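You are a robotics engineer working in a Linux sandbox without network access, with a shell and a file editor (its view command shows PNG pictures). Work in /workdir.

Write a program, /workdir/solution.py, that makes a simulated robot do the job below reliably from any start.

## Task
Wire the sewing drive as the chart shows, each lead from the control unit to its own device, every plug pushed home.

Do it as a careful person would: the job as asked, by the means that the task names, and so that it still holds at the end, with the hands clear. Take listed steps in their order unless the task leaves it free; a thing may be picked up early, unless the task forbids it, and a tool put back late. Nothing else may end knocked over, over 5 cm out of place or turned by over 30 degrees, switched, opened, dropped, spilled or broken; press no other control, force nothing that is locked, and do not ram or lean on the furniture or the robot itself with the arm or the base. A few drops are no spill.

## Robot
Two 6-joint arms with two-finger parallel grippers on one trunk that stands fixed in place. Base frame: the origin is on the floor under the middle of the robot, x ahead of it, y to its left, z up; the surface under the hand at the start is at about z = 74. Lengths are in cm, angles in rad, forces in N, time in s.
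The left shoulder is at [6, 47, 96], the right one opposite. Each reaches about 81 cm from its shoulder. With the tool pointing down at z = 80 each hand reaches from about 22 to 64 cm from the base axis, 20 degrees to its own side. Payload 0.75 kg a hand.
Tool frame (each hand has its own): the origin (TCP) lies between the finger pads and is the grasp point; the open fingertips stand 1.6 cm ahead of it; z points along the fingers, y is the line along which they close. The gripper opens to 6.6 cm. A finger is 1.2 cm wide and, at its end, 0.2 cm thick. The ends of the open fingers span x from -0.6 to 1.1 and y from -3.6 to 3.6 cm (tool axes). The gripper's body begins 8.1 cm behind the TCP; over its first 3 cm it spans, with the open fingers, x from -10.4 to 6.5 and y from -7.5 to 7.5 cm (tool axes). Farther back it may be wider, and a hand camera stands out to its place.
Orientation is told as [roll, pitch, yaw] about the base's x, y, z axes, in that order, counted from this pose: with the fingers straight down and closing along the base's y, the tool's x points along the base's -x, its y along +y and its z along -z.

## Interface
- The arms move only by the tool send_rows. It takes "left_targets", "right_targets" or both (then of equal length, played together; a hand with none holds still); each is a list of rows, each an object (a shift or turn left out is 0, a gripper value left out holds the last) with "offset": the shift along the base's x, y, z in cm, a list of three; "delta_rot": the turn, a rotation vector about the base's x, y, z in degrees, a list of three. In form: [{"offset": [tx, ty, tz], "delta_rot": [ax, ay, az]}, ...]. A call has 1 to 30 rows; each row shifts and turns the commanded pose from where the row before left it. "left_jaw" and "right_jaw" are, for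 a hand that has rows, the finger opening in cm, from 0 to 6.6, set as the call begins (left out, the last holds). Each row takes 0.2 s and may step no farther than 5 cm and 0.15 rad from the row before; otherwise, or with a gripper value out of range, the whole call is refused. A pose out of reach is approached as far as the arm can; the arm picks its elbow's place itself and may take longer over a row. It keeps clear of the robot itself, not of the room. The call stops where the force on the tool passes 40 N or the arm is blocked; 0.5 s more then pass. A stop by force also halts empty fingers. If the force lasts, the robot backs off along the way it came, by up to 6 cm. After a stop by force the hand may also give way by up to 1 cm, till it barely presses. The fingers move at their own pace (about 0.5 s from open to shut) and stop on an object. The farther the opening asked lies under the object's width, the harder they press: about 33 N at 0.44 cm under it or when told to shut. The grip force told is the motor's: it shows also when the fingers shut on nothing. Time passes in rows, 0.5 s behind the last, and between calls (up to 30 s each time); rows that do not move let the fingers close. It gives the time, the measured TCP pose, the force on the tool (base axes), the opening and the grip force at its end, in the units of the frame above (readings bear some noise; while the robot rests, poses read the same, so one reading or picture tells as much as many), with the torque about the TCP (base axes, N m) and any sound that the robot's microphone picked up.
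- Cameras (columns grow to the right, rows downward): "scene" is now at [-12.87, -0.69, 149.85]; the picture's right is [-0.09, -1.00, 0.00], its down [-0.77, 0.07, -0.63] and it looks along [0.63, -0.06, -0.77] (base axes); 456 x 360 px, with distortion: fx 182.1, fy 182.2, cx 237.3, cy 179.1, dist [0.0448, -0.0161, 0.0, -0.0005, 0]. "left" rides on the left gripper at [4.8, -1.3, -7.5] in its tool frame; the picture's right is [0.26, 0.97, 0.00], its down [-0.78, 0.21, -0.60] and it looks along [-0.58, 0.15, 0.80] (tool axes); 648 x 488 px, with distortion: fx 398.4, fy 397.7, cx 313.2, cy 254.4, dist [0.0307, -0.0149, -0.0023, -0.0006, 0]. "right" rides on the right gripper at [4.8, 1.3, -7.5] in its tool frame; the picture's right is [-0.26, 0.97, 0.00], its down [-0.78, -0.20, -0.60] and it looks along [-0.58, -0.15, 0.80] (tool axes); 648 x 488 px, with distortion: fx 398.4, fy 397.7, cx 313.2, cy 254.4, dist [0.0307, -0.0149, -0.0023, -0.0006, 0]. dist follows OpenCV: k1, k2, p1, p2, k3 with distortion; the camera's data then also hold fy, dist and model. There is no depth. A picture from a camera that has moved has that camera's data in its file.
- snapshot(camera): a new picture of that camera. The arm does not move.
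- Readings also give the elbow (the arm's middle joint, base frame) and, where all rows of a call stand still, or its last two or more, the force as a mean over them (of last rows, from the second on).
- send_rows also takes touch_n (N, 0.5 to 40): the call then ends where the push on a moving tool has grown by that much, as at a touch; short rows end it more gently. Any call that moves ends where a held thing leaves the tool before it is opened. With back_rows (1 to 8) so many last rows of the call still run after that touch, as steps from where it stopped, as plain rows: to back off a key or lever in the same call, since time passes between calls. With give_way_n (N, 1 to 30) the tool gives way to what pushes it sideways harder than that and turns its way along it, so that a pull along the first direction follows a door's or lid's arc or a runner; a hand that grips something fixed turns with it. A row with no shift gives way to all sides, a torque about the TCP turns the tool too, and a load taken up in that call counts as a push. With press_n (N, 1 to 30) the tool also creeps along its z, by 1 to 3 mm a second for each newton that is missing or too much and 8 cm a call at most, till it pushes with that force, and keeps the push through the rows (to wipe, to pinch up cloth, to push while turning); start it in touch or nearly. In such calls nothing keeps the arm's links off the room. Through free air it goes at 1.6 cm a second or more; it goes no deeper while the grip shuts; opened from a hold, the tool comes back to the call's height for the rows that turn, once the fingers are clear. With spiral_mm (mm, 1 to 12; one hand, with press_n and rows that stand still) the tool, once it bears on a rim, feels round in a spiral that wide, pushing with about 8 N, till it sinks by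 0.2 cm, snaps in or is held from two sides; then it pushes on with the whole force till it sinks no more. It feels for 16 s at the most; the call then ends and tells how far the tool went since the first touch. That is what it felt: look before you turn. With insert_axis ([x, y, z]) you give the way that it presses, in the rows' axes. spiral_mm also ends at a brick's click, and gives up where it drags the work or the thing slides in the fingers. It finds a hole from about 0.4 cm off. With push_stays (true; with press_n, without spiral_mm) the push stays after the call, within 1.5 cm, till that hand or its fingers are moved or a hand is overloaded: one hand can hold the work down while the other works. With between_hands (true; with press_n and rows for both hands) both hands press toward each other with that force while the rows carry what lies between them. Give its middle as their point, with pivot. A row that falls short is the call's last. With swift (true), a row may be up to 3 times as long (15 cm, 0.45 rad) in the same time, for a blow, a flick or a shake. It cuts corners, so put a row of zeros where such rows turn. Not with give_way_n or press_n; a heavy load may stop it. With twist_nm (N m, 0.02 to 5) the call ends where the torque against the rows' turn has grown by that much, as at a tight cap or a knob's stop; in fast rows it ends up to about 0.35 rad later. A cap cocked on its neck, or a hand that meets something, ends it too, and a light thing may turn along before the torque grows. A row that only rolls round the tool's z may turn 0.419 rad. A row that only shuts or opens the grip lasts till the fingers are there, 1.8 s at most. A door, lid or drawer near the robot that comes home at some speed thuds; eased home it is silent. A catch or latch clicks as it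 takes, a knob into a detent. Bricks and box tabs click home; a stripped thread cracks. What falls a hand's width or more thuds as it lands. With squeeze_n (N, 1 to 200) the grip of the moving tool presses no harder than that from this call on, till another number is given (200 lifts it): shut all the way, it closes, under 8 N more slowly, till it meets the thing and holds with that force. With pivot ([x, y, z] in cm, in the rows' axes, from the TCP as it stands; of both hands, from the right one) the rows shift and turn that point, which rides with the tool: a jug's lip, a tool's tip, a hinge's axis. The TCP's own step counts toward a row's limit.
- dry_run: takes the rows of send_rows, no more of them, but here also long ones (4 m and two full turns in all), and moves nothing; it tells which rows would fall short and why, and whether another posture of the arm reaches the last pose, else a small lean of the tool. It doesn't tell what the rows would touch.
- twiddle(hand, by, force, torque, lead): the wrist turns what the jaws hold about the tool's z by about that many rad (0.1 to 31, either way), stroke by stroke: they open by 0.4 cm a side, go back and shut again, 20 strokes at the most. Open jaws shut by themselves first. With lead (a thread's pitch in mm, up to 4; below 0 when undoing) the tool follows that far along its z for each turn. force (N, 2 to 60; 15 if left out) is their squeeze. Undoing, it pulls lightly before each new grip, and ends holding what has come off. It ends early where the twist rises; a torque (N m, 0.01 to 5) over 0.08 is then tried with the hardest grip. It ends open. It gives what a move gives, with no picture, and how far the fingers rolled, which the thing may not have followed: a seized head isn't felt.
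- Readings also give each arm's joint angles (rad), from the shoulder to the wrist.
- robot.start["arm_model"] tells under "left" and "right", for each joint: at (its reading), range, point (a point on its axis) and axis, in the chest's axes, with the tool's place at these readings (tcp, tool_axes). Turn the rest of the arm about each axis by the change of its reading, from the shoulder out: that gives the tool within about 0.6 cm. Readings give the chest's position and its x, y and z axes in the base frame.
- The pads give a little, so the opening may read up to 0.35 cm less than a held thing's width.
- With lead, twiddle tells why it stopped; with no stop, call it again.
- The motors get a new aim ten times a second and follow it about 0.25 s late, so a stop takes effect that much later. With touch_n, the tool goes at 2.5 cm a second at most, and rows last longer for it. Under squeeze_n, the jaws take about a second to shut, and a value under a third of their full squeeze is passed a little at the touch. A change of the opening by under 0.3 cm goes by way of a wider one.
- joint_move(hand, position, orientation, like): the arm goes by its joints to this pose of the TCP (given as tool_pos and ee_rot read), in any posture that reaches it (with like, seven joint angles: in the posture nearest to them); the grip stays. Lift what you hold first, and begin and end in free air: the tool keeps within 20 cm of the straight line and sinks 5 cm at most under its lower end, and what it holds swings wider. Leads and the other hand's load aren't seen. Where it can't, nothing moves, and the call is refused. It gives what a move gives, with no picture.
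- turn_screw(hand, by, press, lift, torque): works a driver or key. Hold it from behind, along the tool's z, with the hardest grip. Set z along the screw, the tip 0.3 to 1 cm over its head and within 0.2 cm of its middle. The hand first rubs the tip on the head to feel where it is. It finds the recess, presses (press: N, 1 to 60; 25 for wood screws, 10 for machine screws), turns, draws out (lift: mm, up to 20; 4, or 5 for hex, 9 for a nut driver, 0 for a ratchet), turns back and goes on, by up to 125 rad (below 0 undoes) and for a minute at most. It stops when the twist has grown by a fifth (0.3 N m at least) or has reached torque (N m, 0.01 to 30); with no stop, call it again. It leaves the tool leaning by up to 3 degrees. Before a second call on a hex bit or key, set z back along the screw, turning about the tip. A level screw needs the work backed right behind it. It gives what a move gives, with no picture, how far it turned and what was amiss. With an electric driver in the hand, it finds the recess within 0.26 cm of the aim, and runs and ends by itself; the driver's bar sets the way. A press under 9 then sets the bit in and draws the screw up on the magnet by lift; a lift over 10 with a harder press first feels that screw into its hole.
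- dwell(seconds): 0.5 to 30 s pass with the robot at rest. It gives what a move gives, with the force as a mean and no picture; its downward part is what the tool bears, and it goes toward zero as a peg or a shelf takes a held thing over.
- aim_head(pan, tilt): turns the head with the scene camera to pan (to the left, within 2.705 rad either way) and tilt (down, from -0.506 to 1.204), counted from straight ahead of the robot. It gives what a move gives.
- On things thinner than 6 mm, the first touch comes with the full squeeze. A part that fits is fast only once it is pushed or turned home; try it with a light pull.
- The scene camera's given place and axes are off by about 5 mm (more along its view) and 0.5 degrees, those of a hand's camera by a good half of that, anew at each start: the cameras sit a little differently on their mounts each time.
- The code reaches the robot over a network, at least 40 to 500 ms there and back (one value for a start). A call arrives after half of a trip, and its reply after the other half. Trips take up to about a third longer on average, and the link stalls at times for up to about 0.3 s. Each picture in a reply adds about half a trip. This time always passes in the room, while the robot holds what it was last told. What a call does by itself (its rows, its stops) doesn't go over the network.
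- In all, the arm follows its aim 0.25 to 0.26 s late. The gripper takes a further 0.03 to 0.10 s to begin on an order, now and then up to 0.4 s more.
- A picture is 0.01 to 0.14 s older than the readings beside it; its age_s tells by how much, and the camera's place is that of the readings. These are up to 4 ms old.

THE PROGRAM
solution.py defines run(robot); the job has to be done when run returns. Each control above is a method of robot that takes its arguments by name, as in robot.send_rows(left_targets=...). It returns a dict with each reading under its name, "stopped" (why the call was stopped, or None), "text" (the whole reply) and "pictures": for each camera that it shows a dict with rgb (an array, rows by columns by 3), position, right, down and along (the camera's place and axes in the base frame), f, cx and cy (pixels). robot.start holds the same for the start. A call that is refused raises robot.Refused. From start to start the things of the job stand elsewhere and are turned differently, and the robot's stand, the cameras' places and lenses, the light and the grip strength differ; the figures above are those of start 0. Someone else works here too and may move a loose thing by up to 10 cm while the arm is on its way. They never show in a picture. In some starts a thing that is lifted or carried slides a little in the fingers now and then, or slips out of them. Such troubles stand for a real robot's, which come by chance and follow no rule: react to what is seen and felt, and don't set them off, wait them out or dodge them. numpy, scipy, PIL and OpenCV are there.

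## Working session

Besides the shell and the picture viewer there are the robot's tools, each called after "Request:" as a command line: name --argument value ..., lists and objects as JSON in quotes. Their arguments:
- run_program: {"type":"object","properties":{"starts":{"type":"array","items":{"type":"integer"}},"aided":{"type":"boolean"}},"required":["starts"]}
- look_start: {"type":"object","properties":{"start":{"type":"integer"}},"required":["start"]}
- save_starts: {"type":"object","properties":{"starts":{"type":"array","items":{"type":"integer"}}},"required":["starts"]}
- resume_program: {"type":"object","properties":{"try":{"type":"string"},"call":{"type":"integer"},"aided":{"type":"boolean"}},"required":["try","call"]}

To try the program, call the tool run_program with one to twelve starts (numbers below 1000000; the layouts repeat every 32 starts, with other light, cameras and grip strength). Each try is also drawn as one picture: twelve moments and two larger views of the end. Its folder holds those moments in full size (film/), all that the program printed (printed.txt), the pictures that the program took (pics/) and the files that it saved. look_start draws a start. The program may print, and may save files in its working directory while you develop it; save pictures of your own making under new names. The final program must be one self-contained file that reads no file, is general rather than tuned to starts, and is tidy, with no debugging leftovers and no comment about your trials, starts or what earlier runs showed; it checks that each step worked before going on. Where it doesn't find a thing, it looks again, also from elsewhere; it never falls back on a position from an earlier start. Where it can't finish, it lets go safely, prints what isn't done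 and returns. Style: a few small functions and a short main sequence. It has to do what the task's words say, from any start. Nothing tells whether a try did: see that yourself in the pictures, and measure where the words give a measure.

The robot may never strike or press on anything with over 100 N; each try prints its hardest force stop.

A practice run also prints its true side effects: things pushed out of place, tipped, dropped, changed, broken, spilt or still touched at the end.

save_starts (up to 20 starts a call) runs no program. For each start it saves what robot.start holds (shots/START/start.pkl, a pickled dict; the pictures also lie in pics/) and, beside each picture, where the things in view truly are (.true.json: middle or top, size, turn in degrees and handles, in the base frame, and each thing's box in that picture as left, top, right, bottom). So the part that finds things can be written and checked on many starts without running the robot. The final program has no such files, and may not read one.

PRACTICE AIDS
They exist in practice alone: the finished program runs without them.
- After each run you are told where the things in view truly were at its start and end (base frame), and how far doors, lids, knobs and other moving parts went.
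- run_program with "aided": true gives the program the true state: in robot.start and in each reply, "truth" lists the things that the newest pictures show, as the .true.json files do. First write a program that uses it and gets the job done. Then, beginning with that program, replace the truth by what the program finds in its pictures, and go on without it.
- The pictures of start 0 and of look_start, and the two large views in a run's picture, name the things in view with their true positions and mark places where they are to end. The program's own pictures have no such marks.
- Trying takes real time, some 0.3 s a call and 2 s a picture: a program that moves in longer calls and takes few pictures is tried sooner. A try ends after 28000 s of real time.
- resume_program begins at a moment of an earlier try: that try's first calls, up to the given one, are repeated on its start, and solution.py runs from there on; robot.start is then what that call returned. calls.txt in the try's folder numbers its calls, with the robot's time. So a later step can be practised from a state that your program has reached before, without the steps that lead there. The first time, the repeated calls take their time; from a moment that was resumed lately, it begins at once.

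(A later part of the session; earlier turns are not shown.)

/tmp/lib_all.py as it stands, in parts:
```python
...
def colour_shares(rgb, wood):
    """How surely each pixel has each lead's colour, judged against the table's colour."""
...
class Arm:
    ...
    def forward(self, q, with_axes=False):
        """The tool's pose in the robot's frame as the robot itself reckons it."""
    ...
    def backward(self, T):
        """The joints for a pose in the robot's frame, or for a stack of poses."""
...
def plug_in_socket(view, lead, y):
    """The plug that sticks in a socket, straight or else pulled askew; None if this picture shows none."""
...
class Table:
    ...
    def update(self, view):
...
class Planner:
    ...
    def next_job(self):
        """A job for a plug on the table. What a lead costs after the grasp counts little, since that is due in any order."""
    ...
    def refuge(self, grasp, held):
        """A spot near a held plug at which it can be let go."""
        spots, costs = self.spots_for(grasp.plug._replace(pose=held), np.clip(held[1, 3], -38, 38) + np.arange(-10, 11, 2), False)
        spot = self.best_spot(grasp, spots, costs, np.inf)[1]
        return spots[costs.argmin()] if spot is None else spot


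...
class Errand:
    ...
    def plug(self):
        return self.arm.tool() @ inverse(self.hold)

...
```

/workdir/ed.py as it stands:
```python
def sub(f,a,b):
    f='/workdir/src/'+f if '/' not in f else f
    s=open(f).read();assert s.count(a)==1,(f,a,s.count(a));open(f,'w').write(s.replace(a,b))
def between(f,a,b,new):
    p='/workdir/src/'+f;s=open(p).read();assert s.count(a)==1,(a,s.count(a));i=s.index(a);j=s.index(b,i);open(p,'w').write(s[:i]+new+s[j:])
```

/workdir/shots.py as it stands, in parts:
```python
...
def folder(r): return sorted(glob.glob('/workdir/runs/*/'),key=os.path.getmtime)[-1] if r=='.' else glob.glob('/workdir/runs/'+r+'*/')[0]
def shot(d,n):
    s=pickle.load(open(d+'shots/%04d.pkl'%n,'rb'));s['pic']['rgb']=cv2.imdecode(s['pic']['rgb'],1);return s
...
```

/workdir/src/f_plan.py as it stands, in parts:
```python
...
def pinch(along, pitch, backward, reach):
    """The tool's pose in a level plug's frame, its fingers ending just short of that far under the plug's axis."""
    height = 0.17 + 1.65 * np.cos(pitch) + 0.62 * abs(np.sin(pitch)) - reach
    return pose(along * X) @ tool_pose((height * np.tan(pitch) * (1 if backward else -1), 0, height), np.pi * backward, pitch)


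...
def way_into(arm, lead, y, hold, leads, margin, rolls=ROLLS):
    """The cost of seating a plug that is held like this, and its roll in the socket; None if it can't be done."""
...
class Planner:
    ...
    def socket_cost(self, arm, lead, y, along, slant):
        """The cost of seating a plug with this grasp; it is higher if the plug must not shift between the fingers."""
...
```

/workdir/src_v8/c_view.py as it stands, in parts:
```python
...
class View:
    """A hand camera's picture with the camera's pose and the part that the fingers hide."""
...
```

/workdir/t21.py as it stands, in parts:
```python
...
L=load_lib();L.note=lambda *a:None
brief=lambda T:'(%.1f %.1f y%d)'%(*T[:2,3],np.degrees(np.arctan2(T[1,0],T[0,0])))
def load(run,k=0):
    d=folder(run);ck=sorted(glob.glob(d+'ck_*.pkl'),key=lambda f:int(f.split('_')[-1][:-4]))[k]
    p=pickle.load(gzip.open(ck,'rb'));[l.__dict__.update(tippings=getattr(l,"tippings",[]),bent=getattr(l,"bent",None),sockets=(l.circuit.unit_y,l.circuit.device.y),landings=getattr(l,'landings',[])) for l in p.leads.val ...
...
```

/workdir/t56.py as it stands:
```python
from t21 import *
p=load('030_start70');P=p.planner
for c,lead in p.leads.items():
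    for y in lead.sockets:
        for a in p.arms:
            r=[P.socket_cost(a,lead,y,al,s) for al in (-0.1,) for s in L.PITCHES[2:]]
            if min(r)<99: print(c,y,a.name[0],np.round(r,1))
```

```bash
cd /workdir && cat > e65.py <<'EOF'
from ed import sub, between
between('f_plan.py','''    def socket_cost(self''','''    def onward_cost''','''    def socket_cost(self, arm, lead, y, along, slant):
        """The cost of seating a plug with this grasp; it is higher where a slightly different hold would not do."""
        def way(ahead, steeper, margin):
            hold = pinch(along + ahead, slant - steeper, False, lead.shape.half_height)
            return way_into(arm, lead, y, hold, self.leads, margin)

        key = (arm, y, along, slant)
        if key not in self.known:
            planned = way(0, 0, 0.15)
            self.known[key] = planned[0] + 1.5 * (not (way(0.35, 0.05, 0) and way(0, -0.07, 0))) if planned else np.inf
        return self.known[key]

''')
EOF
python e65.py; sed -i 's/for al in (-0.1,)/for al in (-0.1,-.55)/' t56.py; python t56.py; python build.py; awk 'length>120' final.py | wc -l; awk 'length>120 {print FILENAME": "FNR": "$0}' final.py | cut -c1-175
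```

```text
yellow 8.4 l [inf 3.7 1.8 1.5 1.3 1.3 6.1 2.2 1.9 1.4 1.2 1.2]
yellow 8.4 r [inf inf 6.2 6.5 7.6 7.2 inf inf 6.  6.5 5.9 5.5]
yellow 37.0 l [inf 1.7 0.4 0.4 2.1 2.1 1.5 0.2 0.4 0.4 0.6 0.6]
red 4.2 l [inf inf inf 3.3 2.1 1.8 inf inf inf 3.  1.9 1.7]
red 22.5 l [inf 1.5 2.2 3.1 3.3 1.7 1.5 0.  0.7 1.6 1.8 1.7]
blue 0.0 r [inf inf inf 3.5 2.3 2.  inf inf inf 3.3 2.2 2. ]
blue -20.0 r [inf 1.5 2.6 3.4 3.6 2.  1.5 0.  1.1 1.9 2.1 1.9]
green -4.2 l [inf inf 6.2 6.4 7.6 7.2 inf inf 5.9 6.5 5.9 5.5]
green -4.2 r [inf 3.7 1.9 1.5 1.3 1.3 3.7 2.3 1.9 1.5 1.3 1.2]
green -30.5 r [inf 1.7 0.4 0.4 1.9 1.9 1.7 0.2 0.4 0.4 0.4 0.4]
white -8.4 r [inf 1.8 0.2 0.1 0.2 0.3 2.3 0.3 0.1 0.1 0.2 0.3]
white -39.5 r [inf 2.1 0.8 0.6 2.1 2.1 inf 0.6 0.9 0.6 0.6 0.6]
1890 lines, longest 154
58
final.py: 408:     red, green, blue = np.moveaxis((cv2.GaussianBlur(rgb.astype(np.float32), (0, 0), 0.8) + 3) / np.float32(wood + 3), -1, 0)
final.py: 496:     """A plug's outline in its own frame, less what is hidden by the camera's own fingers and by those of the holders."""
final.py: 500:     boot = boot[~behind(ConvexHull(1.05 * shape.body).equations, eye + 2 * (boot[:, :3] - eye), eye) & (np.abs(boot[:, 3]) > 0.5)]
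final.py: 522:     slopes = np.dstack([inward * (contrast * ramp(steepness, 0.03, 0.08) / (steepness + 1e-6))[..., None], view.slopes[..., 2]])
final.py: 532:                       lambda c: plug_edges(view, shape, c, holders), slopes, camera, stiffness, gates) for start in tries]
final.py: 539:     fan = np.array([[(x, y, z) for y, z in product(np.linspace(-0.8, 0.8, 7), (-0.5, 0, 0.5))] for x in (3.3, 3.55, 3.8)])
final.py: 575:         self.upper, self.fore, self.hand = np.linalg.norm([elbow - shoulder, wrist - elbow, model["tcp"] - wrist], axis=1)
final.py: 605:         rise = np.arctan2(z, np.hypot(x, y)) + np.arctan2(self.fore * np.sin(bend), self.upper + self.fore * np.cos(bend))
final.py: 696:             rows += [{"offset": (step[:3] / parts).tolist(), "delta_rot": np.degrees(step[3:] / parts).tolist()}] * parts
final.py: 701:                 stopped = self.reply["stopped"] or next((words for words in SHORTFALLS if words in self.reply["text"]), None)
final.py: 742:         self.follow([nudged(start, gap(goal, start) * (1 - np.cos(a)) / 2) for a in np.linspace(0, np.pi, count + 1)[1:]])
final.py: 758:         """Aims at goal and bears on along the bench's x with about this force; the joints are not alike in stiffness."""
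final.py: 829:     seen = max((fit_plug(view, lead.colour, shape, T, (0.4, 0.2, 0.2, 0.1, 0.12, 0.12)) for T in askew), key=lambda p: p.score)
final.py: 874:         """Notes a plug's pose from a close look; later looks from above do not overrule it while the plug stays there."""
final.py: 984:     return pose(along * X) @ tool_pose((height * np.tan(pitch) * (1 if backward else -1), 0, height), np.pi * backward, pitch)
final.py: 1018:         for lean, cost in ways_to_lean(shape, frame, roll - edgewise * np.sign(roll) * np.pi / 2, abs(along) < BODY_END):
final.py: 1020:             cost += ALONGS[along] + 6 * covered(cables, frame, (along - 0.85, along + 0.85), beside) + 2 * crossed + 3 * hooked
final.py: 1021:             cost += 4 * covered(cables, frame, (along - 0.85, along + 0.85), (0, inner)) + 6 * ramp(plug.score, 0.7, 0.45)
final.py: 1023:                 hold, slant = pinch(along, pitch, backward, min(reach, half_height)), tilt_of(plug.pose) + (-pitch if backward else pitch)
final.py: 1026:                     extra = 12 * covered(others, frame, (along - 0.8 + min(overhang, 0), along + 0.8 + max(overhang, 0)), beside)
final.py: 1039:         room = arm.room(np.array([shifted(tool, (x, 0, z)) for x, z in product((0, -lead.shape.tip - 4.5), (0, 3))])).min()
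final.py: 1045:         if min(clearance(shifted(tool, up * Z), 2 * lead.shape.half_width + 0.6, leads) for up in (0, 3)) > 0.1 + margin:
final.py: 1065:     """Three poses of the tool: a held plug's lead hangs over start, it hangs beyond the landing, its other plug lies there.
final.py: 1076:     merit = 10 * np.minimum(arm.room(tools), 0.25) + np.minimum(tools[..., 2, :3] @ hold[0, :3], [[[1]], [[1]], [[0.5]]])
final.py: 1105:     waist, curve = np.arctan2(away[..., 1], away[..., 0]), np.pi + 1.5 * np.arctan2(y - plugs[..., 1, 3], -plugs[..., 0, 3])
final.py: 1106:     return (waist + wrap(heading(plugs) + np.pi * backward - waist) - curve - wrap(heading(plugs) - curve)) / (2 * np.pi)
final.py: 1129:         """A job for a plug on the table. What a lead costs after the grasp counts little, since that is due in any order."""
final.py: 1166:         return {a: min(cost for order, cost in orders.items() if order[0] is a) + 8 * (a is not self.in_hand) + a.setbacks
final.py: 1170:         return sorted((g for arm in self.arms for g in ways_to_grasp(arm, plug, self.table, self.failed)), key=lambda g: g.cost)
final.py: 1176:         return clearance(way_to_take(grasp, grasp.plug.pose), grasp.opening, self.leads) > (0.35 if grasp.plain else 0.2)
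final.py: 1191:         """What it would cost to take a plug from each of these spots, or lying a little askew, to one of these sockets."""
final.py: 1195:             entry = min(self.socket_cost(arm, lead, y, along, pitch) + ALONGS[along] for y in sockets for along in (-0.1, -0.55))
final.py: 1197:                 entry = min(self.socket_cost(arm, lead, y, -0.55, pitch) + self.landing_on_the_way(arm, lead, y)[0] for y in sockets)
final.py: 1200:                 costs = np.minimum(costs, entry + 4 * ramp(room, 0.35, 0.05) + 1.5 * abs(pitch - 0.4) + HOPELESS * (room < 0.05))
final.py: 1205:         crowd = cv2.GaussianBlur(np.maximum(*self.table.crowd(but)), (0, 0), sigmaX=1.6 * scatter / CELL, sigmaY=scatter / CELL)
final.py: 1206:         area = covered(crowd, spots, (-2.2, 2 + shape.tip), (0.2, 1), 0.4) + covered(crowd, spots, (-1.8, 1.8), (1, 2.6), 0.4)
final.py: 1210:         """The cheapest of these landings that the arm can serve, with its cost; ones that were used before cost more."""
final.py: 1227:             self.known[arm, y] = self.best_landing(arm, lead, spots, costs + 3 * ((spots[:, 1, 3] - y) * (other - y) < 0), False)
final.py: 1234:         return self.best_landing(grasp.arm, lead, spots, 2 * costs + 2 * ramp(spots[:, :3, 0] @ spot[:3, 0], -1, 1) ** 2 * (1 if lead.shape.round else 4),
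final.py: 1257:             givers = [self.other(arm) for arm, y in product(self.arms, lead.empty_sockets()) if self.taking(arm, lead, y)]
final.py: 1259:             cost += 8 * ramp(np.max([arm.room(spots @ hold) for arm, hold in product(givers or self.arms, holds)], 0), 0.35, 0.05)
final.py: 1261:             ends = [p.pose for p in self.table.loose(lead) if p is not plug] + [shifted(home_pose(y), -5 * X) for y in lead.home]
final.py: 1275:         twist = winding(grasp.arm, spots, grasp.backward, first) - winding(grasp.arm, grasp.plug.pose, grasp.backward, first)
final.py: 1276:         return 2.5 * (np.abs(twist) + np.abs(twist + winding(arm, home_pose(y), False, first) - winding(arm, spots, False, first)))
final.py: 1296:                              for x, y, yaw, lean in product((-19, -15), range(-15, 16, 5), np.arange(-1.2, 1.3, 0.4), (0.5, 0.8, 1.05))])
final.py: 1297:         tools = [(giver, giving_pose(meetings, taker, true_hold(given.hold, given.plug.pose))), (taker, meetings @ taken.hold)]
final.py: 1312:                     for y in lead.empty_sockets() for slant, cost in self.taking(taker, lead, y).items() if slant - g.slant > 0.55]
final.py: 1334:             # A hoist folds the cable sharply under a backward grasp, and twists it if the plug ends up facing the landing.
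final.py: 1335:             harm = (4 * g.backward + ramp(spots[:, 1, 0] * g.arm.side, 0.3, 0.9)) * (0 if lead.home else 1 if lead.shape.round else 2.5)
final.py: 1344:         spots, costs = self.spots_for(grasp.plug._replace(pose=held), np.clip(held[1, 3], -38, 38) + np.arange(-10, 11, 2), False)
final.py: 1383:             up, over = [nudged(T, np.r_[max(0, height - T[2, 3]) * Z, righting * np.cross(Z, T[:3, 2])]) for T in (start, goal)]
final.py: 1422:             spots = [[(0, u + du, v + dv) for u, du, dv in product(CHART_PLUGS, (-0.6, 0, 0.6), (-0.3, 0.3))] for v in CHART_ROWS]
final.py: 1448:             goal = shifted(goal, np.r_[place[:2], 0] - camera[:3, 3] + ray * camera[2, 3] / ray[2] + aside * arm.side * Y)
final.py: 1475:             unseen = [T for T in (job.spot, job.landing) if T is not None and covered(self.table.seen, T, (-2, 2), (0, 2)) < 8]
final.py: 1614:         """Brings the fingers over the plug and tells its pose; None if it lies so that the job has to be planned anew."""
final.py: 1664:             slid = fit_plug(view, self.colour, self.shape, expected, (0.8, 0.06, 0.6, 0.02, 0.3, 0.02), [(0,) * 6] + SLIDES)
final.py: 1706:             seen = fit_plug(view, self.colour, self.shape, frame, (spread,) * 3 + (0.05, 0.04, 0.2 * spread), tries, [holder])
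final.py: 1777:         True once it has snapped in or stands firm at its full depth. A stop undoes that, since the robot then backs off.
```

```bash
cd /workdir && cat > t57.py <<'EOF'
"""regression fingerprint"""
from t21 import *
def view_of(s):
    v=L.View(s['pic'],s['camera'],s['mount'],s['opening'],4);v.shares=L.colour_shares(v.rgb,s['wood']);return v
def show(j):
    if j is L.NO_JOB: return 'none'
    g=j.grasp;return '%.3f %.3f %s %s %.2f %.2f %s %s %s %s'%(j.cost,g.cost,g.arm.name,g.plug.colour,g.along,g.slant,j.socket,j.spot is not None and brief(j.spot),j.landing is not None and brief(j.landing),j.relay and brief(j.relay.meeting))
for run,ks in (('030_start75',(0,5,9,14,19,20,21)),('029_start66',(3,6,7,8)),('029_start78',(11,12))):
    for k in ks:
        p=load(run,k);j=p.planner.next_job();print(run,k,show(j))
        if j is not L.NO_JOB: print('  ',brief(p.planner.refuge(j.grasp,j.grasp.plug.pose)))
d=folder('030_start75');p=load('030_start75',0)
for f in sorted(glob.glob(d+'shots/*.pkl'))[14::9]:
    v=view_of(shot(d,int(f[-8:-4])));p.table.update(v)
    print(f[-8:],[(q.colour[0],brief(q.pose),'%.3f'%q.score) for q in p.table.fresh[-2:]],['%.3f'%s.score for l in p.leads.values() for y in l.sockets for s in [L.plug_in_socket(v,l,y)] if s])
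a=p.arms[0];print(a.backward(a.forward(np.array([.1,.8,1.2,.3,.9,.2]))))
EOF
time python t57.py > /tmp/before.txt; wc -l /tmp/before.txt; grep -c -v None$ /tmp/before.txt; sed -n 75,170p src/c_view.py
```

```text
26 /tmp/before.txt
13
        if len(edges) < 8:
            return camera, np.zeros((6, 6)), np.zeros(1)
        seen, at, normal = view.edges_in_picture(edges, camera)
        offsets = np.arange(-2 * gate - 2, 2 * gate + 2.1, 0.5)
        probes = at[:, None] + offsets[:, None] * normal[:, None]
        gx, gy, level = np.moveaxis(view.sample(slopes, probes), -1, 0)
        across, along = gx * normal[:, :1] + gy * normal[:, 1:], gx * normal[:, 1:] - gy * normal[:, :1]
        strength = np.sqrt(np.clip((across / (level + 1e-3) - 0.006) / 0.04, 0, 1))
        strength *= (np.abs(along) < 0.5 * across) & (view.sample(view.hidden, probes, 1) < 0.5)
        strength = strength[:, 1:-1] * (across[:, 1:-1] >= across[:, :-2]) * (across[:, 1:-1] > across[:, 2:])
        i, j = np.arange(len(at)), (strength * np.exp(-0.5 * (offsets[1:-1] / gate) ** 2)).argmax(1)
        before, top, after = across[i, j], across[i, j + 1], across[i, j + 2]
        off = offsets[j + 1] + 0.25 * np.clip((after - before) / np.maximum(2 * top - before - after, 1e-6), -1, 1)

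        axes, depth = camera[:3, :3], seen[:, 2:]
        pull = view.f / depth * np.c_[normal, -(normal * seen[:, :2] / depth).sum(1)] @ axes.T
        J = np.c_[-pull, np.cross(pull, seen @ axes.T)]
        slack = np.hypot(0.4, edges[:, 9] * view.f / depth[:, 0])
        step, astray = np.zeros(6), gap(camera, expected)
        for _ in range(4):
            trust = strength[i, j] / (1 + ((off - J @ step) / np.maximum(gate / 2, slack)) ** 2) ** 2
            weight = trust / (2 * np.maximum(slack, gate / 3)) ** 2
            information = J.T @ (J * weight[:, None])
            step = np.linalg.solve(information + stiffness, J.T @ (weight * off) - stiffness @ astray)
        camera = nudged(camera, step)
    return camera, information, strength[i, j] * np.exp(-0.5 * ((off - J @ step) / (slack + 0.3)) ** 2)


def behind_boxes(points, eye):
    ray = eye - points + 1e-9
    hidden = np.zeros(points.shape[:-1], bool)
    for b in BOXES:
        near = (np.array([0, b.y - b.half_width - 0.3, 0]) - points) / ray
        far = (np.array([BOX_DEPTH + 0.5, b.y + b.half_width + 0.3, b.height + 0.4]) - points) / ray
        hidden |= np.minimum(near, far).max(-1) < np.maximum(near, far).min(-1)
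    return hidden & (points[..., 0] > 1)


def in_view(model, view, camera):
    edges = model[view.project(model[:, :3], camera)[1]]
    return edges[~behind_boxes(edges[:, :3], camera[:3, 3])]


def search_model(model, view, cameras, reach):
    """Tries these camera poses, each swung by up to reach pixels; returns the best matches."""
    gx, gy, level = np.moveaxis(view.slopes, -1, 0)
    strength = np.sqrt(np.clip((np.hypot(gx, gy) / level - 0.008) / 0.05, 0, 1)) * (1 - view.hidden)
    direction, k, layers = np.arctan2(gy, gx), reach // 4, []
    for angle in np.arange(16) * np.pi / 8:
        layer = cv2.dilate(strength * (np.cos(direction - angle) > 0.93), np.ones((5, 5), np.uint8))
        layer = cv2.GaussianBlur(layer, (0, 0), 2)[::4, ::4]
        layers.append(np.pad(layer - cv2.blur(layer, (15, 15)), k + 1))
    windows = np.lib.stride_tricks.sliding_window_view(np.array(layers), (2 * k + 1, 2 * k + 1), axis=(1, 2))
    found = []
    for camera in cameras:
        edges = model[~behind_boxes(model[:, :3], camera[:3, 3])]
        seen, at, normal = view.edges_in_picture(edges, camera)
        inside = (seen[:, 2] > 2) & (at > 0).all(1) & (at < np.array(view.hidden.shape[::-1]) - 4).all(1)
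        if inside.sum() < 20:
            continue
        layer = np.round(np.arctan2(normal[inside, 1], normal[inside, 0]) * 8 / np.pi).astype(int) % 16
        column, row = np.round(at[inside] / 4).astype(int).T + 1
        score = windows[layer, row, column].sum(0)
        middle = np.median(at[inside], axis=0) - view.centre
        swing = 4 * (np.array(np.unravel_index(score.argmax(), score.shape))[::-1] - k)
        rays = unit(np.array([[*(middle + swing), view.f], [*middle, view.f]]))
        found.append((score.max(), camera @ pose(axes=turn(np.cross(*rays)))))
    return [camera for _, camera in sorted(found, key=lambda f: -f[0])[:5]]


def locate_camera(model, view, spread):
    """The camera's true pose from a model's edges in its picture, or None.

    spread is the covariance of the pose that the view was given.
    """
    shift, swing = np.sqrt(np.diag(spread)[:3]), np.sqrt(np.diag(spread)[3:].max())
    starts = [view.camera]
    if shift.max() > 0.15 or swing > 0.008:
        steps = [np.arange(-round(s / 2), round(s / 2) + 1) * 4.0 for s in shift[:2]]
        rolls = np.arange(-round(swing * 40), round(swing * 40) + 1) * 0.06
        depths = (-1, 0, 1) if 0.4 < shift.max() < 3 else (0,)
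        trials = [shifted(view.camera, (x, y, 0)) @ pose(d * Z, turn(roll * Z))
                  for x in steps[0] for y in steps[1] for d in depths for roll in rolls]
        starts += search_model(model, view, trials, int(np.clip(1500 * swing + 40 * shift.max(), 24, 96)))
    stiffness = np.linalg.inv(4 * spread + np.diag([0.1] * 3 + [0.004] * 3) ** 2)
    fits = [fit_edges(view, start, lambda c: in_view(model, view, c), view.slopes, view.camera, stiffness,
                      (8, 6, 4, 3, 2, 1.5, 1.2, 1.2)) for start in starts]
    camera, information, match = max(fits, key=lambda fit: fit[2].sum())
    points, share = (150, 0.65) if shift.max() > 3 else (30, 0.5) if len(starts) > 1 else (13, 0.5)
    return (camera, information) if match.sum() > points and match.mean() > share else None

Traceback (most recent call last):
  File "/workdir/t57.py", line 15, in <module>
    print(f[-8:],[(q.colour[0],brief(q.pose),'%.3f'%q.score) for q in p.table.fresh[-2:]],['%.3f'%s.score for l in p.leads.values() for y in l.sockets for s in [L.plug_in_socket(v,l,y)] if s])
                                                                                                                                                                 ~~~~~~~~~~~~~~~~^^^^^^^
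  File "/tmp/lib_all.py", line 827, in plug_in_socket
    note('home fit', lead.colour, y, seen.score, gap(seen.pose, home) * [1, 1, 1, 57, 57, 57], truth_gap(seen))
                                                                                               ^^^^^^^^^
NameError: name 'truth_gap' is not defined

real	0m20.884s
user	0m20.681s
sys	0m0.428s
```

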